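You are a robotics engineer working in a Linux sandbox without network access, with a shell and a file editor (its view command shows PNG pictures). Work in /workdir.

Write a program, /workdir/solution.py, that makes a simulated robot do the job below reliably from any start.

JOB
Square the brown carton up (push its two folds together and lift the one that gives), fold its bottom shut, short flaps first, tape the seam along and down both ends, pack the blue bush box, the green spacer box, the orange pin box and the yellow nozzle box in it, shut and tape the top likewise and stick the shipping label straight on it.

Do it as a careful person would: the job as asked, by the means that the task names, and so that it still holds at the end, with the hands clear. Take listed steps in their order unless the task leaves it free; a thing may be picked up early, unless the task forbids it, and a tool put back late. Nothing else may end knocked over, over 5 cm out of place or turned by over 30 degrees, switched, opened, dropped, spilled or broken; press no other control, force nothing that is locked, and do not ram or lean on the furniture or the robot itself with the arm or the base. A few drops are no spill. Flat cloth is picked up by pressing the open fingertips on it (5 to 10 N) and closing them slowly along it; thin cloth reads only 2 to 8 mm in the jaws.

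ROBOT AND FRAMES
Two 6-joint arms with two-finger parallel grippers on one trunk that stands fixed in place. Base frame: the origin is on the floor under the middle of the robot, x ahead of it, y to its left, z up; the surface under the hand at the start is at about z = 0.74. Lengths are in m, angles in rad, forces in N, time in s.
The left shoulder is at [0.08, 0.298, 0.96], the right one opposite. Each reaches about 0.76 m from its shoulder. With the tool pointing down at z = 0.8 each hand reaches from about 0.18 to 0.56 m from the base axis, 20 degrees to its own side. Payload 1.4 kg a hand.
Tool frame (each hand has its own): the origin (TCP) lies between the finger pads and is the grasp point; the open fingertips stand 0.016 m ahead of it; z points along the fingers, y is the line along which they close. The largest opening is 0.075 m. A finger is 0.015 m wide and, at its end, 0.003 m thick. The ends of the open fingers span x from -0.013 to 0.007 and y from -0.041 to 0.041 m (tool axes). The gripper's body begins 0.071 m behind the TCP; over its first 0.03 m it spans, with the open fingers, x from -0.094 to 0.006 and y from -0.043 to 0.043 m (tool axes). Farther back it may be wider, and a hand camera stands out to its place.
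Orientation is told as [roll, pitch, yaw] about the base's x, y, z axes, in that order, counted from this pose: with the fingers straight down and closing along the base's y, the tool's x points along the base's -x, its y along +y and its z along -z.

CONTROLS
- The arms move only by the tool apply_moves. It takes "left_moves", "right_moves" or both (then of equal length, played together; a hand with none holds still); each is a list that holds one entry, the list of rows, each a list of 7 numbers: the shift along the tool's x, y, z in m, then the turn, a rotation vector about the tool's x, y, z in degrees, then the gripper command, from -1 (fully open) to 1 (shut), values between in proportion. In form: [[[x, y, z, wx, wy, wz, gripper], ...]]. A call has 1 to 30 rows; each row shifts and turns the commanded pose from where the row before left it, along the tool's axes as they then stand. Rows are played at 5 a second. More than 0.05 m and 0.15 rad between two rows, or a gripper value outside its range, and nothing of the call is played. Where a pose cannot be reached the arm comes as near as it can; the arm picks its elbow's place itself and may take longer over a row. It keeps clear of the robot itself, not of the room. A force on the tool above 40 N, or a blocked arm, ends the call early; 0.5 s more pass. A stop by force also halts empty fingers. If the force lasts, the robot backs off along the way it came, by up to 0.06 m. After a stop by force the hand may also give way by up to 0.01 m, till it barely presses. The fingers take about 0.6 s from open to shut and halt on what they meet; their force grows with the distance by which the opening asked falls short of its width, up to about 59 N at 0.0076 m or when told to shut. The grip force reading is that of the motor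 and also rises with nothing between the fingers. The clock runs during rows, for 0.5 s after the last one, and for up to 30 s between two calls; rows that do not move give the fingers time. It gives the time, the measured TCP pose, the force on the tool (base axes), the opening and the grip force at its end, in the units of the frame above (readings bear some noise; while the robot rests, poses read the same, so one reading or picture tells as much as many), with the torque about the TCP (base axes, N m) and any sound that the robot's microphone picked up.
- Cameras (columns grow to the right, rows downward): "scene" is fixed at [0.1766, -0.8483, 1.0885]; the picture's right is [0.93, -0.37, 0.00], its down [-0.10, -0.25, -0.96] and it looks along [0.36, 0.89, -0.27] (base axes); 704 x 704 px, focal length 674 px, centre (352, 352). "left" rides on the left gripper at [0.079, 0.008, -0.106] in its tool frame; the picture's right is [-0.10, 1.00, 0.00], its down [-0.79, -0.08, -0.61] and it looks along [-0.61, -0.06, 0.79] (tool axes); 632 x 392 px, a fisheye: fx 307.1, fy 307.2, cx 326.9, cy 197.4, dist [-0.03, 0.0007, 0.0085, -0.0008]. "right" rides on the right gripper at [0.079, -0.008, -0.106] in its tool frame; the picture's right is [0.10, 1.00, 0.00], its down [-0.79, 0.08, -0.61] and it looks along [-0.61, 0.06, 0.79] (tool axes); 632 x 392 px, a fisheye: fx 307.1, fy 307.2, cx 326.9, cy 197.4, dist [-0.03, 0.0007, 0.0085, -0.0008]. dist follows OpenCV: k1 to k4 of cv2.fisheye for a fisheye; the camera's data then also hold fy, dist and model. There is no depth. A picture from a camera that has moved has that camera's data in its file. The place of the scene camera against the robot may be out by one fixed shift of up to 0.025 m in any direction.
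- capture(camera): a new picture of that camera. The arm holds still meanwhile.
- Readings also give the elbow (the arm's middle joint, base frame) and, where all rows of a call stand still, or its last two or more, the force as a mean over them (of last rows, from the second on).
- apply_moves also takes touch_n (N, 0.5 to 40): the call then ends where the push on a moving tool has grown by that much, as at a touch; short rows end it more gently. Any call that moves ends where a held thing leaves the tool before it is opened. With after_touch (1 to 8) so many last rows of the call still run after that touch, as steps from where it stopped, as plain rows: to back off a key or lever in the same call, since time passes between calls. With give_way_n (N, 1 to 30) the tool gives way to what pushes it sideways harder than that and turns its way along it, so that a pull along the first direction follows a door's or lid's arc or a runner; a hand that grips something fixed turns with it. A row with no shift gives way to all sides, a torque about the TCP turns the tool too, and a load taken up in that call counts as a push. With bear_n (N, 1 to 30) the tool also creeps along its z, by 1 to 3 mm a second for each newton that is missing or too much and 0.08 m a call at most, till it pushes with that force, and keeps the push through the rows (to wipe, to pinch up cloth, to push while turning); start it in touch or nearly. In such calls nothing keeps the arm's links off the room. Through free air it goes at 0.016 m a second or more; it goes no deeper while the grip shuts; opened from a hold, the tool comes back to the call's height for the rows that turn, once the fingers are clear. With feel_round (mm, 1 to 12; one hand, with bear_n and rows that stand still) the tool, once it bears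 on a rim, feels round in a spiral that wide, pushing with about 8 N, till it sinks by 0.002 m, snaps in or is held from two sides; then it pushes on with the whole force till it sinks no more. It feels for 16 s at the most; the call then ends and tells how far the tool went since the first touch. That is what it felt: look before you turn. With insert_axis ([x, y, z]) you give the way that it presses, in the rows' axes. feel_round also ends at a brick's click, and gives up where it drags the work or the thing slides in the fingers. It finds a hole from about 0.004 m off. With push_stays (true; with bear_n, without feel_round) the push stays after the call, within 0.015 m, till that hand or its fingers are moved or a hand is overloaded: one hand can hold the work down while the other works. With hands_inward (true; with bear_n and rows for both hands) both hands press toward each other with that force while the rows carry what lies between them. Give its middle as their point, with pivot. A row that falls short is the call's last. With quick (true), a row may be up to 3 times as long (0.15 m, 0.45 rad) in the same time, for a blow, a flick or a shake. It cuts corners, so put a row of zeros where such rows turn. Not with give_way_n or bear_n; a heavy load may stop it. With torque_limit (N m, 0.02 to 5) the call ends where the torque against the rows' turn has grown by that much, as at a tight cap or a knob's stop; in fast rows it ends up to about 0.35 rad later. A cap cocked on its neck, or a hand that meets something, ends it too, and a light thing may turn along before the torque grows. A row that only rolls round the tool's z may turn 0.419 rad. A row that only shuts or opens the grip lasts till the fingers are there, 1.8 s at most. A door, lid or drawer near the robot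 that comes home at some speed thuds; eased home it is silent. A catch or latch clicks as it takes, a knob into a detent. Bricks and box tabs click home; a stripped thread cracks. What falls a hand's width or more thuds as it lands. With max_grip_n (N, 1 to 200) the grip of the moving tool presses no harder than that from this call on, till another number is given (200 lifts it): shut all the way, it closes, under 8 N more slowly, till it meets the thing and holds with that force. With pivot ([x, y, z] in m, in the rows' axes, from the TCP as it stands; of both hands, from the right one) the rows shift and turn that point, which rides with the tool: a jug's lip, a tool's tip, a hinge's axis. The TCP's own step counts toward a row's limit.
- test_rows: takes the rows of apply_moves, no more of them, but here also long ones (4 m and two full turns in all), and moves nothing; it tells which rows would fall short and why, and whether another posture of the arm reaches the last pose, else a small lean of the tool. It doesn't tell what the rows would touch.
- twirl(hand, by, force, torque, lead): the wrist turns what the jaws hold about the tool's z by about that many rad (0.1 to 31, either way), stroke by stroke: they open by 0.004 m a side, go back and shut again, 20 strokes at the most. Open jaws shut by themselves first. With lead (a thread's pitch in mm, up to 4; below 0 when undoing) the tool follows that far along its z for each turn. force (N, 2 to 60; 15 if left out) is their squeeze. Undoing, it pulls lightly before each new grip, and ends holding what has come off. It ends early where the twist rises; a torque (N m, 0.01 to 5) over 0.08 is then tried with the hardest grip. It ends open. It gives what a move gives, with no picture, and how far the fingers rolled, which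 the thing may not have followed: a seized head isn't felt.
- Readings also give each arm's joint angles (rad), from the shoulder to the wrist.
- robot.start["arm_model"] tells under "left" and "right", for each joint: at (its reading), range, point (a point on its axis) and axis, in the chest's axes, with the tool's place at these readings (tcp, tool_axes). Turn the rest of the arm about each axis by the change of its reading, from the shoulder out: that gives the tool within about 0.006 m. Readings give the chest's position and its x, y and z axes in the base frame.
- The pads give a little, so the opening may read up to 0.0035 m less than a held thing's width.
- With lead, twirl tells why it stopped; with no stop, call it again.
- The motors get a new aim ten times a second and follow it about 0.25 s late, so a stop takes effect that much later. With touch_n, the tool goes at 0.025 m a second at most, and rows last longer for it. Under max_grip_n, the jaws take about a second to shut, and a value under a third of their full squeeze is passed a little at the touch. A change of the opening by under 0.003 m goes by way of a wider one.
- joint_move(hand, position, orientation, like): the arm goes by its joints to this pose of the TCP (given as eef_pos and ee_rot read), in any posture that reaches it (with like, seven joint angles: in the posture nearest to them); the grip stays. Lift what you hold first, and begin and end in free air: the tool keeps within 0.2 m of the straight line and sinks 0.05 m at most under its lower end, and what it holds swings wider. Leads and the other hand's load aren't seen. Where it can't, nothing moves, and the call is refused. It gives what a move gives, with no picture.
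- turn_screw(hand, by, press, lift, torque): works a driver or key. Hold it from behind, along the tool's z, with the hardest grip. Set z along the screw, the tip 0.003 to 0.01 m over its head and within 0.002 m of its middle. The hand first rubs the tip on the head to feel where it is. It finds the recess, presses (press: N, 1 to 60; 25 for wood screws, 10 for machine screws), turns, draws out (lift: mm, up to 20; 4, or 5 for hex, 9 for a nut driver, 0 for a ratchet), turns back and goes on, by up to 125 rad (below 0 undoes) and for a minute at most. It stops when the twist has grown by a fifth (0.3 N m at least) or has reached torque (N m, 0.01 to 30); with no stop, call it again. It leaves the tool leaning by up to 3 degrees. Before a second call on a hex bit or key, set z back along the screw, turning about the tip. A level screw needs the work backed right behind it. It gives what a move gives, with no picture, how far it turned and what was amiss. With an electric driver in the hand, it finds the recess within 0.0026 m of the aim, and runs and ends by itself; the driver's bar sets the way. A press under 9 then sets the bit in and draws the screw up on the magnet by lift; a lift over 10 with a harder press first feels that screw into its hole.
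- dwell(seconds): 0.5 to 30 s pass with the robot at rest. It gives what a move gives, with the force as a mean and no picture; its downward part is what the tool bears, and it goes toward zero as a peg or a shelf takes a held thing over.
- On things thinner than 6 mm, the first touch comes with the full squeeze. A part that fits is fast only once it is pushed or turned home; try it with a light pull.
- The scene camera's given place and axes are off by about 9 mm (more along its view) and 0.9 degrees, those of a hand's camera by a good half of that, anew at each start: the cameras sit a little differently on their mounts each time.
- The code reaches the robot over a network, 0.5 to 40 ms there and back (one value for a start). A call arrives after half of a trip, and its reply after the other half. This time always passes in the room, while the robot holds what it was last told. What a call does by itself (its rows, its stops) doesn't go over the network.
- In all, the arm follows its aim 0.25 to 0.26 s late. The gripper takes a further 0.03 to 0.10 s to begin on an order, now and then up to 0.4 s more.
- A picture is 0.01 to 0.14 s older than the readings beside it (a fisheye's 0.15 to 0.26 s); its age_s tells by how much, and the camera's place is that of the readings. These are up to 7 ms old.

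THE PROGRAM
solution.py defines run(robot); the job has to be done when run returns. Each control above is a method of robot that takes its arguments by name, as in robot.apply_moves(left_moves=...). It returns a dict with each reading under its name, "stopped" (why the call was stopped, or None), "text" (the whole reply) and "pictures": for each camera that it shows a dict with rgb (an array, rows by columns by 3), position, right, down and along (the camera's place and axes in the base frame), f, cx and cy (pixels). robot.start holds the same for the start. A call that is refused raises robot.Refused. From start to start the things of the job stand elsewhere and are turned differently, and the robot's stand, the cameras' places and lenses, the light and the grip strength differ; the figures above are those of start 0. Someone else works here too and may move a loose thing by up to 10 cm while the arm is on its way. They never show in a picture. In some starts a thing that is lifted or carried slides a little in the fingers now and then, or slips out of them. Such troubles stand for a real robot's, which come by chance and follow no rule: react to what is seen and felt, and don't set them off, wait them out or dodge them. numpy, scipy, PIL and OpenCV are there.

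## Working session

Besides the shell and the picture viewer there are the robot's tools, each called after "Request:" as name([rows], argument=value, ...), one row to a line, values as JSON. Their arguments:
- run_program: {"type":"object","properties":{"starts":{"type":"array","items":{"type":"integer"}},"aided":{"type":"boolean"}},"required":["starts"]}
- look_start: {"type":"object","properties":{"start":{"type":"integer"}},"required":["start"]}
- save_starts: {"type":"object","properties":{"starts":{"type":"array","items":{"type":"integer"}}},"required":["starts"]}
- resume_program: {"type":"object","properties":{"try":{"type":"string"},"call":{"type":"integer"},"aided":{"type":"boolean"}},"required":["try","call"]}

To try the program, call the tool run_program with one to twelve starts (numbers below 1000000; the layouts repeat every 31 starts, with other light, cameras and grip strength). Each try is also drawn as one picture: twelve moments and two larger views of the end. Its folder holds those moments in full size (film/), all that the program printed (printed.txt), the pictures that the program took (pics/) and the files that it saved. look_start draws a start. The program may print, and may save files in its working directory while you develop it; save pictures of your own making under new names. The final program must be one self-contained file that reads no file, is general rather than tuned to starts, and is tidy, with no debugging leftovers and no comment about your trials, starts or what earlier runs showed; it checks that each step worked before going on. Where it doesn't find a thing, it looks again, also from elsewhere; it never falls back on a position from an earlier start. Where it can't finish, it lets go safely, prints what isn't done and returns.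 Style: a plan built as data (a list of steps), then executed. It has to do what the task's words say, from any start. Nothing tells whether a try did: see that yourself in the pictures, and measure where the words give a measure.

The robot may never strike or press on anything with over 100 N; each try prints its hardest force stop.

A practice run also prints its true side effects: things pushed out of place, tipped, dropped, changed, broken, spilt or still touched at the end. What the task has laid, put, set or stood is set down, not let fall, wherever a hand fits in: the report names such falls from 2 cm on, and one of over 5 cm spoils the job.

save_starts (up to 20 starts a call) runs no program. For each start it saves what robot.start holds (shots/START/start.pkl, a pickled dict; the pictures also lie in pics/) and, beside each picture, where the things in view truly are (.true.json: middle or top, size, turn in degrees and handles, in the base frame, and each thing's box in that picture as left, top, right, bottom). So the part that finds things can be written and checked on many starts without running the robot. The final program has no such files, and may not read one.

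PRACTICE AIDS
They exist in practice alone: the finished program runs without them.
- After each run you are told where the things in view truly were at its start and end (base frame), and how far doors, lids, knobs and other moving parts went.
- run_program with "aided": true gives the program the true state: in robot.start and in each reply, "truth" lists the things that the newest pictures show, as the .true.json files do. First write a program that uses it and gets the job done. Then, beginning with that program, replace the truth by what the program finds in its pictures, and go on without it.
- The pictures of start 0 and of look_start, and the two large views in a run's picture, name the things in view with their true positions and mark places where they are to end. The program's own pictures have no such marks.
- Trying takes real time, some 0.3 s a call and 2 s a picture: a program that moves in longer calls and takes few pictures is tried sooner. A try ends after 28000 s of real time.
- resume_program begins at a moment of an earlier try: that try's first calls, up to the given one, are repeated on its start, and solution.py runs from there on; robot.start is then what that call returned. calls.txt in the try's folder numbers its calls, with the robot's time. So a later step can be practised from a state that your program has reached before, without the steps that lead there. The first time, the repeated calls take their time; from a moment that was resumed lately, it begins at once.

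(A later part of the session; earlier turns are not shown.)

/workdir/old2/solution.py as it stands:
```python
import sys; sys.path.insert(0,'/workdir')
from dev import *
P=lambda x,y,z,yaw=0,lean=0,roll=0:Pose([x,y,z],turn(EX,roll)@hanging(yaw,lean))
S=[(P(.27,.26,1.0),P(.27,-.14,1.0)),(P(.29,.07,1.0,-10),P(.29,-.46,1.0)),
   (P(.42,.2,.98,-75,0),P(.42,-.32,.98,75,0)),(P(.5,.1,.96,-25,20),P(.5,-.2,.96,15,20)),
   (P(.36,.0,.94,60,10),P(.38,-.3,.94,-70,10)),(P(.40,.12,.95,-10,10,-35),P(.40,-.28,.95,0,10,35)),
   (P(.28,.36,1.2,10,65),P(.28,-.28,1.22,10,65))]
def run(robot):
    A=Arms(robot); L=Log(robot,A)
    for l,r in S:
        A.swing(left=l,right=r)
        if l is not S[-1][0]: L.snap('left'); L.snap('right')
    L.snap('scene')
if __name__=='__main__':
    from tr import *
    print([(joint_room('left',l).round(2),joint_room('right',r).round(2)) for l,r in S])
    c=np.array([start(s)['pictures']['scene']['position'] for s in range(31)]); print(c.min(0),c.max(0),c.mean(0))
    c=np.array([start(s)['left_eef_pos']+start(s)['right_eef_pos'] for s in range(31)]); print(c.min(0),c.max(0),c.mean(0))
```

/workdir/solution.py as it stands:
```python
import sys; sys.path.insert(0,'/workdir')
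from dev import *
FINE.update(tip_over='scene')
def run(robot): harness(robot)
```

```bash
cd /workdir && ls && wc -l src/*.py dev.py sim.py && cat src/a_motion.py
```

```text
__pycache__
anch.pk
b1.py
camerr.pk
dev.py
ed.py
g.py
h.py
k1.py
lay.png
lay.py
lay2.py
layouts.pk
lg.sh
m.png
m1.png
m2.png
matches.pk
mont.py
o1.txt
o2.txt
old
old2
p1.py
p2.py
p3.py
p4.py
p5.py
pics
rows.pk
runs
s1.py
shots
sim.py
solution.py
src
start0
t3.py
tr.py
v.sh
z.png
  319 src/a_motion.py
  102 src/b_camera.py
  226 src/c_fit.py
  129 src/d_things.py
   64 src/e_poses.py
  166 src/f_bench.py
  158 src/g_job.py
   70 src/h_boxes.py
  181 src/i_carton.py
   96 src/j_flaps.py
   22 src/z_plan.py
  132 dev.py
   28 sim.py
 1693 total
from functools import lru_cache, partial
from itertools import islice, product

import cv2
import numpy as np
from scipy import ndimage
from scipy.optimize import least_squares
from scipy.spatial.transform import Rotation

HANDS = ("left", "right")
SIDE = {"left": 1.0, "right": -1.0}
TABLE = 0.74
EX, EY, EZ = np.eye(3)
DOWN = np.diag([-1.0, 1.0, -1.0])
OPENING = 0.075
WRIST = np.array([-0.044, 0.0, -0.1663])
UPPER_ARM, FOREARM, WRIST_LINK, BEND = 0.264, 0.2522, 0.074, 0.24
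JOINT_RANGE = np.array([[-2.58, 2.58], [-1.536, 2.059], [0.035, 3.054],
                        [-1.536, 1.536], [0.035, 3.107], [-2.059, 2.059]])
STIFFNESS = np.array([325.0, 320.0, 320.0, 13.5, 13.5, 11.0])
TIP = np.array([0.0, 0.0, 0.016])
CAMERA = np.array([0.079, 0.0, -0.106])


class Failed(Exception):
    """A step could not be done."""


def vec(*values):
    return np.array(values, float)


def unit(v):
    v = np.asarray(v, float)
    return v / np.linalg.norm(v)


def turn(axis, degrees):
    return cv2.Rodrigues(unit(axis) * np.radians(degrees))[0]


def sin(degrees):
    return np.sin(np.radians(degrees))


def cos(degrees):
    return np.cos(np.radians(degrees))


def rotvec(matrix):
    return Rotation.from_matrix(matrix).as_rotvec()


def wrap(degrees, period=360.0):
    return (degrees + period / 2) % period - period / 2


class Pose:
    """A rigid placement; `a @ b` chains placements or maps points."""

    def __init__(self, p=(0, 0, 0), R=None):
        self.p = np.array(p, float)
        self.R = np.eye(3) if R is None else np.array(R, float)

    def __matmul__(self, other):
        if isinstance(other, Pose):
            return Pose(self.p + self.R @ other.p, self.R @ other.R)
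        return np.asarray(other, float) @ self.R.T + self.p

    def inv(self):
        return Pose(-self.R.T @ self.p, self.R.T)

    def moved(self, shift):
        return Pose(self.p + shift, self.R)

    def ahead(self, distance):
        return self.moved(self.R[:, 2] * distance)

    def turned(self, axis, degrees, about=None):
        about = self.p if about is None else np.asarray(about, float)
        R = turn(axis, degrees)
        return Pose(about + R @ (self.p - about), R @ self.R)

    def toward(self, other, share):
        step = Rotation.from_rotvec(share * rotvec(self.R.T @ other.R)).as_matrix()
        return Pose(self.p + share * (other.p - self.p), self.R @ step)

    def apart(self, other):
        return np.linalg.norm(other.p - self.p), np.linalg.norm(rotvec(self.R.T @ other.R))

    @property
    def yaw(self):
        return np.degrees(np.arctan2(self.R[1, 0], self.R[0, 0]))


def tool_axes(along, closing):
    """Tool orientation with the fingers pointing `along` and tool y near `closing`."""
    z = unit(along)
    y = unit(np.asarray(closing, float) - z * np.dot(closing, z))
    return np.column_stack([np.cross(y, z), y, z])


def hanging(yaw=0.0, lean=0.0):
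    """Fingers down, tips leaning ahead by `lean`, the whole turned by `yaw`."""
    return turn(EZ, yaw) @ turn(EY, -lean) @ DOWN


def shoulder(hand):
    return vec(0.06, 0.3 * SIDE[hand], 0.96)


def bearing(hand, point):
    d = np.asarray(point)[:2] - shoulder(hand)[:2]
    return np.degrees(np.arctan2(d[1], d[0]))


def arm_posture(hand, pose):
    """Joint angles, room left to the nearest joint end (rad) and the arm's joint points."""
    wrist = pose @ WRIST
    d = wrist - shoulder(hand)
    azimuth = np.arctan2(d[1], d[0])
    out = vec(np.cos(azimuth), np.sin(azimuth), 0)
    across = vec(-out[1], out[0], 0)
    z = pose.R[:, 2]
    swing = np.arcsin(np.clip(z @ across, -1, 1))
    pitch = np.arctan2(z[2], z @ out)
    link = out * np.cos(pitch) + EZ * np.sin(pitch)
    normal = np.cross(across, link)
    roll = np.arctan2(np.cross(normal, pose.R[:, 0]) @ z, normal @ pose.R[:, 0])
    root = shoulder(hand) + 0.02 * out
    end = wrist - WRIST_LINK * link
    r, h = (end - root) @ out, (end - root)[2]
    cosine = (r * r + h * h - UPPER_ARM ** 2 - FOREARM ** 2) / (2 * UPPER_ARM * FOREARM)
    elbow = np.arccos(np.clip(cosine, -1, 1))
    rise = np.arctan2(h, r) + np.arctan2(FOREARM * np.sin(elbow), UPPER_ARM + FOREARM * np.cos(elbow))
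    q = vec(-SIDE[hand] * azimuth, np.pi / 2 - rise, elbow + BEND, rise - elbow - pitch - BEND,
            np.pi / 2 + SIDE[hand] * swing, -SIDE[hand] * roll)
    room = min(np.min(q - JOINT_RANGE[:, 0]), np.min(JOINT_RANGE[:, 1] - q), 2.0 * (0.985 - cosine))
    joints = [root, root + UPPER_ARM * (out * np.cos(rise) + EZ * np.sin(rise)), end, wrist]
    return q, room, joints


def arm_pose(hand, q):
    """The tool pose at the given joint angles."""
    lean = np.degrees(np.pi - q[1] - q[2] - q[3])
    R = hanging(np.degrees(-SIDE[hand] * q[0]), lean)
    out = turn(EZ, np.degrees(-SIDE[hand] * q[0])) @ EX
    wrist = shoulder(hand) + 0.02 * out + WRIST_LINK * R[:, 2]
    for length, rise in ((UPPER_ARM, np.pi / 2 - q[1]), (FOREARM, np.pi / 2 - q[1] - q[2] + BEND)):
        wrist += length * (out * np.cos(rise) + EZ * np.sin(rise))
    R = R @ turn(EX, -SIDE[hand] * np.degrees(q[4] - np.pi / 2)) @ turn(EZ, -SIDE[hand] * np.degrees(q[5]))
    return Pose(wrist - R @ WRIST, R)


def joint_room(hand, pose):
    return arm_posture(hand, pose)[1]


def twists(hand, q):
    """How the tool shifts and turns with each joint."""
    pose = arm_pose(hand, q)
    others = [arm_pose(hand, q + step) for step in 1e-5 * np.eye(6)]
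    return np.array([np.r_[other.p - pose.p, rotvec(other.R @ pose.R.T)] for other in others]) / 1e-5


def reachable_angles(hand, pose, offsets=0.0):
    """Joint readings for the pose, turned as little as need be about the fingertips."""
    q = arm_posture(hand, pose)[0]
    low, high = JOINT_RANGE[:, 0] + vec(0.02, 0.02, 0.42, 0.02, 0.02, 0.02), JOINT_RANGE[:, 1] - 0.02
    if np.all((q - offsets > low) & (q - offsets < high)):
        return q - offsets

    def misses(angles):
        other = arm_pose(hand, angles + offsets)
        return np.r_[other @ TIP - pose @ TIP, 0.03 * rotvec(pose.R.T @ other.R)]

    return least_squares(misses, np.clip(q - offsets, low + 0.01, high - 0.01), bounds=(low, high), max_nfev=15).x


def loaded(hand, pose, force, at=None, moment=(0, 0, 0)):
    """The pose to command so that the soft arm stands at `pose` while it exerts a force at a point."""
    q = reachable_angles(hand, pose)
    lever = (pose @ TIP if at is None else at) - pose.p
    return arm_pose(hand, q + twists(hand, q) @ np.r_[force, np.cross(lever, force) + moment] / STIFFNESS)


def fingertip(point, axes, across=0.0):
    """The tool pose that puts the fingers' end, `across` off their middle, on a point."""
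    return Pose(point - axes @ (TIP + across * EY), axes)


def chain(start, end, count):
    return np.linspace(start, end, count)


@lru_cache(maxsize=64)
def gripper_balls(gap):
    """Balls (x, y, z, radius in tool axes) that fill the gripper and its camera."""
    balls = [chain((-0.044, 0, -0.10, 0.031), (-0.044, 0, -0.166, 0.033), 4),
             chain((-0.01, 0, -0.135, 0.008), (0.07, 0, -0.128, 0.008), 6), [(0.09, 0, -0.118, 0.017)]]
    balls += [chain((-0.08, y, -0.071, 0.015), (-0.008, y, -0.071, 0.015), 4) for y in (-0.03, 0, 0.03)]
    for side in (-1, 1):
        for x, z, r in ((-0.002, 0.013, 0.003), (-0.007, 0.004, 0.004), (0.001, 0.004, 0.004), (-0.012, -0.008, 0.005),
                        (0, -0.008, 0.006), (-0.025, -0.023, 0.007), (-0.003, -0.024, 0.009), (-0.005, -0.043, 0.012),
                        (-0.04, -0.04, 0.01), (-0.065, -0.05, 0.008), (-0.086, -0.055, 0.008)):
            balls.append([(x, side * (gap / 2 + r), z, r)])
    return np.vstack(balls)


def carried(pose, balls):
    return np.c_[pose @ balls[:, :3], balls[:, 3]]


def arm_balls(hand, pose, gap):
    """Balls (base frame) that fill the whole arm."""
    root, elbow, end, wrist = arm_posture(hand, pose)[2]
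    motor = unit(np.cross(wrist - end, np.cross(EZ, root - shoulder(hand))))
    bend = unit(np.cross(end - elbow, np.cross(EZ, root - shoulder(hand))))
    links = ((wrist, end, 0.036, 3), (wrist + 0.04 * motor, wrist + 0.07 * motor, 0.034, 2),
             (end, elbow + 0.06 * bend, 0.036, 8), (elbow, root, 0.042, 7))
    return np.vstack([carried(pose, gripper_balls(gap))] + [chain((*a, r), (*b, r), n) for a, b, r, n in links])


def ball_gap(some, others):
    return np.min(np.linalg.norm(some[:, None, :3] - others[:, :3], axis=2) - some[:, None, 3] - others[:, 3])


def body_gap(hand, pose, balls):
    """How far balls that ride with the tool keep from the trunk and their own upper arm."""
    root, elbow, *_ = arm_posture(hand, pose)[2]
    body = [chain((*root, 0.06), (*elbow, 0.05), 6), chain((0.02, -0.3, 0.96, 0.09), (0.02, 0.3, 0.96, 0.09), 10)]
    return ball_gap(carried(pose, balls), np.vstack(body))


class Arms:
    """Turns true tool poses into the rows that the robot plays, allowing for the joints' offsets."""

    def __init__(self, robot):
        self.robot = robot
        self.last = robot.start
        self.offsets = {h: np.zeros(6) for h in HANDS}
        self.sent = {h: self.reading(h) for h in HANDS}
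        self.gap = {h: self.width(h) for h in HANDS}
        self.heard = ""

    def reading(self, hand):
        R = Rotation.from_euler("xyz", self.last[hand + "_ee_rot"]).as_matrix()
        return Pose(self.last[hand + "_eef_pos"], R @ DOWN)

    def corrected(self, hand, pose):
        return arm_pose(hand, arm_posture(hand, pose)[0] + self.offsets[hand])

    def pose(self, hand):
        return self.corrected(hand, self.reading(hand))

    def aim(self, hand):
        return self.corrected(hand, self.sent[hand])

    def width(self, hand):
        return self.last[hand + "_gripper_width"]

    def force(self, hand):
        return np.array(self.last.get(hand + "_mean force", self.last[hand + "_contact_force"]))

    def play(self, legs, speed=0.2, spin=40.0, **options):
        """Each leg names a pose and/or a gap ("left_gap") per hand, and may set speed, spin or rows.

        Returns why the move ended early, or None."""
        hands = [h for h in HANDS if any(h in leg or h + "_gap" in leg for leg in legs)]
        at, gap = {h: self.aim(h) for h in hands}, dict(self.gap)
        track = []
        for leg in legs:
            count = leg.get("rows", 1)
            for h in hands:
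                far, angle = at[h].apart(leg.get(h, at[h]))
                count = max(count, far / min(0.046, leg.get("speed", speed) / 5),
                            angle / min(0.14, np.radians(leg.get("spin", spin)) / 5))
                gap[h] = leg.get(h + "_gap", gap[h])
            for share in np.linspace(0, 1, int(np.ceil(count - 1e-6)) + 1)[1:]:
                poses = {h: arm_pose(h, reachable_angles(h, at[h].toward(leg.get(h, at[h]), share), self.offsets[h]))
                         for h in hands}
                before = track[-1][0] if track else self.sent
                parts = 1 + int(max(np.max(before[h].apart(poses[h]) / vec(0.0495, 0.149)) for h in hands))
                track += [({h: before[h].toward(poses[h], (i + 1) / parts) for h in hands}, dict(gap))
                          for i in range(parts)]
            at = {h: leg.get(h, at[h]) for h in hands}
        self.heard = ""
        for first in range(0, len(track), 30):
            rows, sent = {h: [] for h in hands}, dict(self.sent)
            for poses, gaps in track[first:first + 30]:
                for h in hands:
                    step = sent[h].inv() @ poses[h]
                    grip = float(np.clip(1 - 2 * gaps[h] / OPENING, -1, 1))
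                    rows[h].append([*step.p.tolist(), *np.degrees(rotvec(step.R)).tolist(), grip])
                    sent[h], self.gap[h] = poses[h], gaps[h]
            self.last = self.robot.apply_moves(**{h + "_moves": [rows[h]] for h in hands}, **options)
            self.sent = sent
            self.heard += " ".join(line for line in self.last["text"].splitlines() if "heard" in line)
            if self.last["stopped"] or "out of reach" in self.last["text"]:
                self.sent.update({h: self.reading(h) for h in hands})
                return self.last["stopped"] or "out of reach"
        return None

    def go(self, hand, *poses, gap=None, **options):
        legs = [{hand: pose} for pose in poses]
        if gap is not None:
            legs[0][hand + "_gap"] = gap
        return self.play(legs, **options)

    def swing(self, *goals, **options):
        """Free move through the given legs along straight lines in joint space."""
        at, legs = {h: arm_posture(h, self.aim(h))[0] for h in HANDS}, []
        for goal in goals:
            ends = {h: reachable_angles(h, goal[h]) for h in HANDS if h in goal}
            count = 1 + int(max(np.abs(q - at[h]).max() for h, q in ends.items()) / 0.1)
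            legs += [{**goal, **{h: arm_pose(h, at[h] + (q - at[h]) * (i + 1) / count) for h, q in ends.items()}}
                     for i in range(count)]
            at.update(ends)
        return self.play(legs, speed=0.3, spin=42.0, **options)
```

```bash
cd /workdir && cat src/b_camera.py src/c_fit.py src/d_things.py
```

```text
# Sector of hue (degrees) and range of saturation, both after white balance.
COLOURS = {"card": (23, 45, 0.17, 1), "tape": (24, 40, 0.56, 1), "orange": (12, 27, 0.45, 1),
           "yellow": (42, 62, 0.4, 1), "green": (115, 160, 0.3, 1), "blue": (208, 236, 0.33, 1),
           "red": (-14, 9, 0.4, 1)}


def white_of(rgb):
    """The colour of the brightest neutral surfaces."""
    pixels = rgb.reshape(-1, 3)[::3].astype(float)
    low, high = pixels.min(1), pixels.max(1)
    neutral = (high < 250) & (low > 0.75 * high)
    return np.median(pixels[neutral & (low >= np.percentile(low[neutral], 90))], axis=0)


class View:
    """One picture with its camera model; `pose` maps camera axes (right, down, along) to the base."""

    def __init__(self, picture, white=None):
        self.rgb = np.asarray(picture["rgb"])
        axes = np.column_stack([picture["right"], picture["down"], picture["along"]])
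        self.pose = Pose(picture["position"], Rotation.from_matrix(axes).as_matrix())
        self.focal = vec(picture["f"], picture.get("fy", picture["f"]))
        self.centre = vec(picture["cx"], picture["cy"]) - 0.5
        self.dist = picture.get("dist")
        self.white = white_of(self.rgb) if white is None else white
        self.image = cv2.GaussianBlur((self.rgb / self.white).astype(np.float32), (0, 0), 0.7)
        self.hue, self.saturation, self.value = cv2.split(cv2.cvtColor(self.image, cv2.COLOR_RGB2HSV))
        self.hidden = ~self.inside(np.indices(self.hue.shape)[::-1].transpose(1, 2, 0))

    def _bend(self, theta):
        return theta * (1 + sum(k * theta ** (2 * i + 2) for i, k in enumerate(self.dist)))

    def project(self, points, pose=None):
        c = (pose or self.pose).inv() @ points
        if self.dist is None:
            return c[..., :2] / np.maximum(c[..., 2:], 1e-3) * self.focal + self.centre
        r = np.linalg.norm(c[..., :2], axis=-1, keepdims=True) + 1e-12
        return c[..., :2] / r * self._bend(np.arctan2(r, c[..., 2:])) * self.focal + self.centre

    def rays(self, pixels):
        m = (np.asarray(pixels, float) - self.centre) / self.focal
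        r = np.linalg.norm(m, axis=-1, keepdims=True) + 1e-12
        theta = np.arctan(r)
        if self.dist is not None:
            theta = r.copy()
            for _ in range(6):
                theta += r - self._bend(theta)
        return np.concatenate([m / r * np.sin(theta), np.cos(theta)], -1) @ self.pose.R.T

    def on_level(self, pixels, z):
        d = self.rays(pixels)
        return self.pose.p + d * (z - self.pose.p[2]) / np.minimum(d[..., 2:], -1e-3)

    def inside(self, pixels, margin=2):
        h, w = self.rgb.shape[:2]
        ok = np.all((pixels >= margin) & (pixels <= vec(w - 1 - margin, h - 1 - margin)), -1)
        if self.dist is not None:
            ok &= np.linalg.norm(pixels - self.centre, axis=-1) < 1.03 * self.focal[0]
        return ok

    def mask(self, colour):
        if colour == "white":
            return (self.saturation < 0.17) & (self.value > 0.42)
        if colour == "dark":
            return (self.saturation < 0.35) & (self.value < 0.42)
        first, last, least, most = COLOURS[colour]
        return (((self.hue - first) % 360 < last - first) & (self.saturation > least)
                & (self.saturation <= most) & (self.saturation * self.value > 0.045))

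    def solid(self, colour):
        """The colour's mask with print, slits and specks closed."""
        return cv2.morphologyEx(self.mask(colour).astype(np.uint8), cv2.MORPH_CLOSE, np.ones((3, 3), np.uint8))

    def hide(self, balls):
        """Mark what the balls cover, and dark pixels next to it, as not to be seen."""
        cover = np.zeros(self.hue.shape, np.uint8)
        angles = np.linspace(0, 2 * np.pi, 12, endpoint=False)[:, None]
        for *centre, radius in balls:
            ray = vec(*centre) - self.pose.p
            if np.linalg.norm(ray) > 1.3 * radius and unit(ray) @ self.pose.R[:, 2] > 0.25:
                a = unit(np.cross(ray, self.pose.R[:, 0]))
                rim = centre + radius * (np.cos(angles) * a + np.sin(angles) * np.cross(unit(ray), a))
                cv2.fillPoly(cover, [np.round(self.project(rim)).astype(np.int32)], 1)
        near = cv2.dilate(cover, np.ones((41, 41), np.uint8)) > 0
        self.hidden |= (cover > 0) | (near & self.mask("dark") & ~self.mask("card"))

    def paint(self, polygons):
        """The pixels that the polygons cover."""
        cover = np.zeros(self.hue.shape, np.uint8)
        for corners in polygons:
            rim = np.linspace(corners, np.roll(corners, -1, 0), 6, endpoint=False, axis=1).reshape(-1, 3)
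            cv2.fillPoly(cover, [np.round(np.clip(self.project(rim), -3000, 3000) * 8).astype(np.int32)], 1, shift=3)
        return cover > 0


def sample(image, pixels, outside=0.0):
    grid = np.asarray(pixels, np.float32)
    flat = grid if grid.ndim == 3 else grid[None]
    found = cv2.remap(np.asarray(image, np.float32), flat, None, cv2.INTER_LINEAR, borderValue=outside)
    return found if grid.ndim == 3 else found[0]


def outline_matches(view, corners, faces, mask, hidden, reach):
    """Pair points on a shape's outline with the mask's edge, looking `reach` pixels to either side.

    Returns each point as a mix of the corners, its outward normal, the pixel found, and how many were sought."""
    cover = view.paint(corners[list(face)] for face in faces)
    pixels = view.project(corners)
    mixes, ends = [], np.eye(len(corners))
    for a, b in {tuple(sorted(edge)) for face in faces for edge in zip(face, np.roll(face, 1))}:
        count = int(np.clip(np.linalg.norm(pixels[a] - pixels[b]) / 6, 1, 30))
        share = ((np.arange(count) + 0.7) / (count + 0.4))[:, None]
        mixes.append([ends[a] + t * (ends[b] - ends[a]) for t in (share, share + 0.01)])
    mix, further = np.concatenate(mixes, axis=1)
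    at = view.project(mix @ corners)
    normal = (view.project(further @ corners) - at)[:, ::-1] * vec(1, -1)
    normal /= np.linalg.norm(normal, axis=1, keepdims=True) + 1e-12
    side = sample(cover, at - 2.5 * normal) - sample(cover, at + 2.5 * normal)
    keep = (np.abs(side) > 0.8) & (sample(hidden, at, 1) == 0)
    mix, at, normal = mix[keep], at[keep], (normal * np.sign(side)[:, None])[keep]
    if not keep.any():
        return mix, normal, at, 0
    steps = np.arange(-reach - 5, reach + 6)
    lines = at[:, None] + steps[None, :, None] * normal[:, None]
    leaving = ndimage.correlate1d(sample(mask, lines), vec(1, 1, 1, 0, -1, -1, -1) / 3, axis=1, mode="nearest")
    blocked = ndimage.maximum_filter1d(sample(hidden, lines, 1), 7, axis=1) > 0
    slope = np.linalg.norm(np.gradient(sample(view.image, lines), axis=1), axis=2)
    good = (leaving > 0.5) & ~blocked & (np.abs(steps) <= reach)
    nearest = np.argmax(np.where(good, 2 + leaving - 0.7 * np.abs(steps) / reach, 0), axis=1)
    weight = (slope * (np.abs(steps - steps[nearest][:, None]) <= 2)) ** 4 + 1e-20
    found = at + normal * ((weight @ steps) / weight.sum(1))[:, None]
    ok = good.any(1)
    return mix[ok], normal[ok], found[ok], len(ok)


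BLOCK_FACES = [(0, 1, 2, 3), (4, 5, 6, 7), (0, 1, 5, 4), (1, 2, 6, 5), (2, 3, 7, 6), (3, 0, 4, 7)]


def rectangle(x0, x1, y0, y1, z=0.0):
    return np.array([(x0, y0, z), (x1, y0, z), (x1, y1, z), (x0, y1, z)], float)


def block(x0, x1, y0, y1, z0, z1):
    return np.vstack([rectangle(x0, x1, y0, y1, z) for z in (z0, z1)])


def placed(x, y, yaw, z=TABLE):
    return Pose((x, y, z), turn(EZ, yaw))


def nudged(pose, change):
    return Pose(pose.p + change[:3], Rotation.from_rotvec(change[3:]).as_matrix() @ pose.R)


class Shape:
    """Something whose corners follow from a few numbers, the first three mostly x, y and yaw.

    `parts` pairs a colour with the faces whose joint outline it fills; `spread` is how far each
    number may lie off its guess; `carrier` is the hand in whose tool axes the corners are given."""

    def __init__(self, build, parts, values, spread, carrier=None):
        self.build, self.parts, self.carrier = build, parts, carrier
        self.values, self.spread = vec(*values), vec(*spread)
        self.sought = self.agreeing = 0
        self.doubt = self.spread

    @property
    def place(self):
        return placed(*self.values[:3])

    @property
    def agreement(self):
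        return self.agreeing / (self.sought + 5)


class Sight:
    """Takes pictures, fits shapes to them and learns the errors of joints and camera mounts."""

    SLOTS = {"left": slice(0, 12), "right": slice(12, 24), "scene": slice(24, 30)}
    ARM_ERRORS = np.r_[[0.06] * 6, [0.005] * 3, [0.006] * 3]
    SCENE_ERRORS = np.r_[[0.02] * 3, [0.016] * 3]
    ARM_PLAY = vec(0.004, 0.003, 0.003, 0.007, 0.008, 0.01)
    SCENE_PLAY = np.r_[[0.001] * 3, [0.001] * 3]

    def __init__(self, arms):
        self.arms = arms
        self.errors = np.zeros(30)
        self.white = {name: white_of(np.asarray(p["rgb"])) for name, p in arms.robot.start["pictures"].items()}

    def look(self, *cameras):
        return [self.view(name, self.arms.robot.capture(camera=name)["pictures"][name]) for name in cameras]

    def view(self, name, picture):
        view = View(picture, self.white[name])
        view.name, view.play, view.mount = name, np.zeros(6), view.pose
        view.angles = {h: arm_posture(h, self.arms.reading(h))[0] for h in HANDS}
        if name in HANDS:
            view.mount = self.arms.reading(name).inv() @ view.pose
        view.beyond, view.widths = view.hidden, {h: round(self.arms.width(h), 3) for h in HANDS}
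        self.hide_arms(view)
        return view

    def hide_arms(self, view):
        self.aim(view)
        view.hidden = view.beyond.copy()
        for h in HANDS:
            view.hide(arm_balls(h, view.tools[h], view.widths[h]))

    def aim(self, view):
        """Put the camera where the errors say; returns how it shifts and turns with each of them."""
        errors = self.errors[self.SLOTS[view.name]]
        angles = {h: view.angles[h] + self.errors[self.SLOTS[h]][:6] + view.play * (h == view.name) for h in HANDS}
        view.tools = {h: arm_pose(h, angles[h]) for h in HANDS}
        if view.name not in HANDS:
            view.pose = nudged(view.mount, errors + view.play)
            return np.eye(6)
        tool, joints = view.tools[view.name], twists(view.name, angles[view.name])
        view.pose = tool @ nudged(view.mount, errors[6:])
        joints[:, :3] += np.cross(joints[:, 3:], view.pose.p - tool.p)
        return np.vstack([joints, np.kron(np.eye(2), tool.R.T)])

    def error_prior(self):
        """Inverse covariance of the errors; the joints' offsets nearly cancel at the fingertips."""
        prior = np.diag(np.r_[self.ARM_ERRORS, self.ARM_ERRORS, self.SCENE_ERRORS] ** -2)
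        for h in HANDS:
            shifts = twists(h, arm_posture(h, Pose((0.34, 0.3 * SIDE[h], 0.87), DOWN))[0])[:, :3] / 0.0025
            first = self.SLOTS[h].start
            prior[first:first + 6, first:first + 6] += shifts @ shifts.T
        return prior

    def fit(self, views, shapes, reaches=(12, 6, 3), learn=False):
        """Move the shapes (and, to learn, the cameras) till their outlines lie on those in the views."""
        ends = 30 + np.cumsum([0] + [len(s.values) for s in shapes] + [6] * len(views))
        slots = {id(item): np.arange(a, b) for item, a, b in zip([*shapes, *views], ends, ends[1:])}
        plays = [self.ARM_PLAY if v.name in HANDS else self.SCENE_PLAY for v in views]
        prior = np.diag(np.concatenate([np.full(30, 1e-6)] + [s.spread for s in shapes] + plays) ** -2)
        guess = np.concatenate([self.errors] + [s.values for s in shapes] + [np.zeros(6 * len(views))])
        if learn:
            prior[:30, :30], guess[:30] = self.error_prior(), 0
        now = np.concatenate([self.errors] + [s.values for s in shapes] + [v.play for v in views])
        for reach in reaches:
            matches = [(view, shape, *found) for view in views for shape in shapes
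                       for found in self.matches(view, shape, reach)]
            for _ in range(3):
                normal, slope = prior.copy(), prior @ (now - guess)
                motions = {id(v): self.aim(v) for v in views}
                built = {id(s): np.array([s.build(s.values + step) for step in
                                          1e-4 * np.eye(len(s.values) + 1, len(s.values), -1)]) for s in shapes}
                for shape in shapes:
                    shape.sought = shape.agreeing = 0
                for view, shape, mix, outward, found, sought in matches:
                    points = mix @ built[id(shape)]
                    points = view.tools[shape.carrier] @ points if shape.carrier else points
                    probed = np.sum((view.project(points[0] + 1e-5 * np.eye(4, 3, -1)[:, None]) - found) * outward, -1)
                    miss, pull = probed[0], (probed[1:] - probed[0]).T / 1e-5
                    by_error = -np.c_[pull, np.cross(points[0] - view.pose.p, pull)] @ motions[id(view)].T
                    by_error[:, :6] *= shape.carrier != view.name
                    by_value = np.sum((points[1:] - points[0]) * pull, -1).T / 1e-4
                    rows = np.c_[by_error, by_value, by_error[:, :6]]
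                    index = np.r_[np.arange(30)[self.SLOTS[view.name]], slots[id(shape)], slots[id(view)]]
                    weight = 0.5 / (max(0.8, reach / 4) ** 2 + miss ** 2)
                    normal[np.ix_(index, index)] += rows.T @ (rows * weight[:, None])
                    slope[index] += rows.T @ (weight * miss)
                    shape.sought += sought
                    shape.agreeing += np.sum(np.abs(miss) < 2)
                now = now - np.linalg.solve(normal, slope)
                self.errors = now[:30]
                for shape in shapes:
                    shape.values = now[slots[id(shape)]]
                for view in views:
                    view.play = now[slots[id(view)]]
        doubt = np.sqrt(np.diag(np.linalg.inv(normal)))
        for shape in shapes:
            shape.doubt = doubt[slots[id(shape)]]
        for view in views:
            self.aim(view)
        self.arms.offsets = {h: self.errors[self.SLOTS[h]][:6] for h in HANDS}

    def matches(self, view, shape, reach):
        if shape.carrier in HANDS and not len(shape.values) and shape.carrier != view.name:
            return []
        self.aim(view)
        corners = shape.build(shape.values)
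        corners = view.tools[shape.carrier] @ corners if shape.carrier else corners
        hidden = view.hidden if len(shape.values) else view.beyond
        return [outline_matches(view, corners, faces, view.solid(colour), hidden, reach)
                for colour, faces in shape.parts]


CELL = 0.003


def level_grid(region, z):
    x0, x1, y0, y1 = region
    x, y = np.meshgrid(np.arange(x0, x1, CELL), np.arange(y0, y1, CELL))
    return np.dstack([x, y, np.full_like(x, z)])


def evidence(views, colour, points):
    """From -1 to 1: how far the views agree that the points show the colour."""
    votes, seen = 0.0, 0.3
    for view in views:
        pixels = view.project(points)
        votes = votes + sample((2.0 * view.mask(colour) - 1) * ~view.hidden, pixels)
        seen = seen + sample(~view.hidden, pixels)
    return votes / seen


def search(views, layers, region, yaws):
    """The x, y and yaw at which a pattern fits best, and its score from -1 to 1.

    Each layer gives a colour, a height, a weight and a rectangle, less a second one if there is one."""
    half = int(1.42 * max(np.abs(layer[3]).max() for layer in layers) / CELL) + 1
    patch = level_grid((-half * CELL, (half + 0.5) * CELL) * 2, 0)
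    maps = [evidence(views, colour, level_grid(region, TABLE + z)) for colour, z, *_ in layers]
    best = (-1.0, None)
    for yaw in yaws:
        x, y, _ = (patch @ turn(EZ, yaw)).transpose(2, 0, 1)
        score = 0
        for seen, (_, _, weight, *areas) in zip(maps, layers):
            kernel = np.logical_xor.reduce([(x > x0) & (x < x1) & (y > y0) & (y < y1) for x0, x1, y0, y1 in areas])
            score = score + weight * cv2.filter2D(seen, -1, kernel / kernel.sum(), borderType=cv2.BORDER_CONSTANT)
        row, column = np.unravel_index(np.argmax(score), score.shape)
        best = max(best, (score.max() / sum(abs(layer[2]) for layer in layers),
                          (region[0] + column * CELL, region[2] + row * CELL, yaw)))
    return best[::-1]


BOXES = {"blue": (0.080, 0.050, 0.038), "green": (0.080, 0.045, 0.034),
         "orange": (0.075, 0.040, 0.030), "yellow": (0.070, 0.045, 0.036)}
LONG, SHORT, FLAP, BOARD = 0.24, 0.17, 0.086, 0.0035
HINGE = 0.047
HALF_LONG, HALF_SHORT = LONG / 2 + BOARD, SHORT / 2 + BOARD
HALF_TUBE = HINGE + BOARD + FLAP
HALF_FLAT = 0.207
LABEL = (-0.057, 0.057, -0.038, 0.038)
FEEDER = (-0.027, 0.083, -0.06, 0.06, 0.0, 0.075)
BIN = (-0.118, 0.118, -0.075, 0.075, 0.0, 0.125)
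HANDLE = (-0.059, 0.069, -0.009, 0.009, -0.018, 0.013)
HUB, ROLLER = vec(0.13, 0.025, 0.0), vec(0.235, -0.033, 0.0)
GUN_HEIGHT = 0.029
WORKTOP = (0.15, 0.88, -0.85, 0.6)
LOOSE = (0.05, 0.05, 30.0)


def grown(area, margin):
    return tuple(vec(*area[:4]) + margin * vec(-1, 1, -1, 1))


def quads(first, count):
    return [tuple(range(4 * i, 4 * i + 4)) for i in range(first, first + count)]


def finger_shape(hand):
    sections = ((0.016, -0.003, 0.007, 0.0031), (-0.003, -0.019, 0.0042, 0.0081), (-0.04, -0.0424, 0.013, 0.0126))
    corners = np.array([(x, side * (OPENING / 2 + y), z) for side in (-1, 1) for z, back, front, thick in sections
                        for x, y in ((back, 0), (front, 0), (front, thick))])
    faces = [(0, 1, 2), (9, 10, 11)] + [(i, i + 1, i + 4, i + 3) for i in (0, 1, 3, 4, 9, 10, 12, 13)]
    return Shape(lambda _: corners, [("dark", faces)], (), (), hand)


def flat_shape(values):
    """The flat carton about its middle: the folds run along x, the one that gives lies at -y."""
    profile = ((0.2045, 0.002), (0.2045, 0.005), (0.035, 0.0115), (-0.2065, 0.0115), (-0.2065, 0.008), (-0.035, 0.002))
    corners = np.array([(x, y, z) for x in (-0.1375, 0.1375) for y, z in profile])
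    faces = [tuple(range(6)), tuple(range(6, 12))] + [(i, i + 1, i + 7, i + 6) for i in range(4)]
    return Shape(lambda v: placed(*v) @ corners, [("card", faces)], values, LOOSE)


def flat_layers():
    area = (-HALF_TUBE, HALF_TUBE, -HALF_FLAT, HALF_FLAT)
    return [("card", 0.01, 1, area), ("card", 0.01, -0.5, grown(area, 0.04), area)]


def box_area(size):
    return -size[0] / 2, size[0] / 2, -size[1] / 2, size[1] / 2


def box_outline(name, size):
    """Corners and parts of a box; one that lies the right way up shows its white label."""
    corners = np.vstack([block(*box_area(size), 0, size[2]), rectangle(*grown(box_area(size), -0.006), size[2])])
    return corners, [(name, BLOCK_FACES)] + [("white", quads(2, 1))] * (size == BOXES[name])


def box_shape(name, size, floor, values):
    corners, parts = box_outline(name, size)
    return Shape(lambda v: placed(*v, floor) @ corners, parts, values, LOOSE)


def box_layers(name, size, floor):
    area, z = box_area(size), size[2] + floor - TABLE
    inner = grown(area, -0.007)
    return [(name, z, 2, area, grown(area, -0.006)), (name, z, -1, inner), ("white", z, 0.5, inner),
            (name, z, -0.5, grown(area, 0.02), grown(area, 0.004))]


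def gun_corners():
    hub = [HUB + turn(EZ, a) @ vec(0.038, 0, 0.022) for a in range(0, 360, 20)]
    return np.vstack([block(*HANDLE), hub])


GUN_PARTS = [("red", BLOCK_FACES + [tuple(range(8, 26))])]


def gun_shape(values):
    corners = gun_corners()
    return Shape(lambda v: placed(*v, TABLE + GUN_HEIGHT) @ corners, GUN_PARTS, values, LOOSE)


def gun_layers():
    hub = (HUB[0], HUB[0], HUB[1], HUB[1])
    return [("red", 0.045, 1, HANDLE[:4]), ("red", 0.055, 1, grown(hub, 0.028)),
            ("tape", 0.05, 0.5, grown(hub, 0.05), grown(hub, 0.036))]


def feeder_shape(values):
    """The feeder about the middle of its label, whose free end points along -x."""
    corners = np.vstack([block(*FEEDER), rectangle(*LABEL, FEEDER[5])])
    return Shape(lambda v: placed(*v) @ corners, [("dark", BLOCK_FACES), ("white", quads(2, 1))], values, LOOSE)


def feeder_layers():
    top, on_top = FEEDER[5], (FEEDER[0], *LABEL[1:])
    return [("white", top, 1, LABEL), ("dark", top, 1.5, FEEDER[:4], on_top)]


def bin_layers():
    return [("blue", 0.02, 1, BIN[:4]), ("blue", 0.11, 1, BIN[:4]), ("blue", 0.07, -0.5, grown(BIN, 0.02), BIN[:4])]


def carton_corners(shear, upper, lower):
    """The erected carton about its middle: walls and flaps in the order -x, -y, +x, +y."""
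    across = vec(np.sin(np.radians(shear)), np.cos(np.radians(shear)), 0)
    ring = [a * HALF_LONG * EX + b * HALF_SHORT * across for a, b in ((-1, 1), (-1, -1), (1, -1), (1, 1))]
    corners = []
    for i, (a, b) in enumerate(zip(ring, np.roll(ring, -1, 0))):
        along, rise = unit(b - a), (HINGE + BOARD * (i % 2)) * EZ
        inward = np.cross(EZ, along)
        corners += [a - rise, b - rise, b + rise, a + rise]
        a, b = a + BOARD * along, b - BOARD * along
        for end, angle in ((1, np.radians(upper[i])), (-1, np.radians(lower[i]))):
            flap = FLAP * (np.sin(angle) * inward + end * np.cos(angle) * EZ)
            corners += [p + end * rise for p in (a, b, b + flap, a + flap)]
    return np.array(corners)


def carton_shape(values, resting, height, upper, lower, shear=0.0, shear_spread=5.0, flap_spread=5.0):
    """The carton turned by `resting` with its middle `height` over the table.

    Its numbers are x, y, yaw, the shear and the angles of the four upper and the four lower flaps."""
    def build(v):
        return (placed(*v[:3]) @ Pose(height * EZ, resting)) @ carton_corners(v[3], v[4:8], v[8:])

    spread = (*LOOSE, shear_spread, *np.broadcast_to(flap_spread, 4), 2, 2, 2, 2)
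    return Shape(build, [("card", quads(0, 12))], (*values, shear, *upper, *lower), spread)
```

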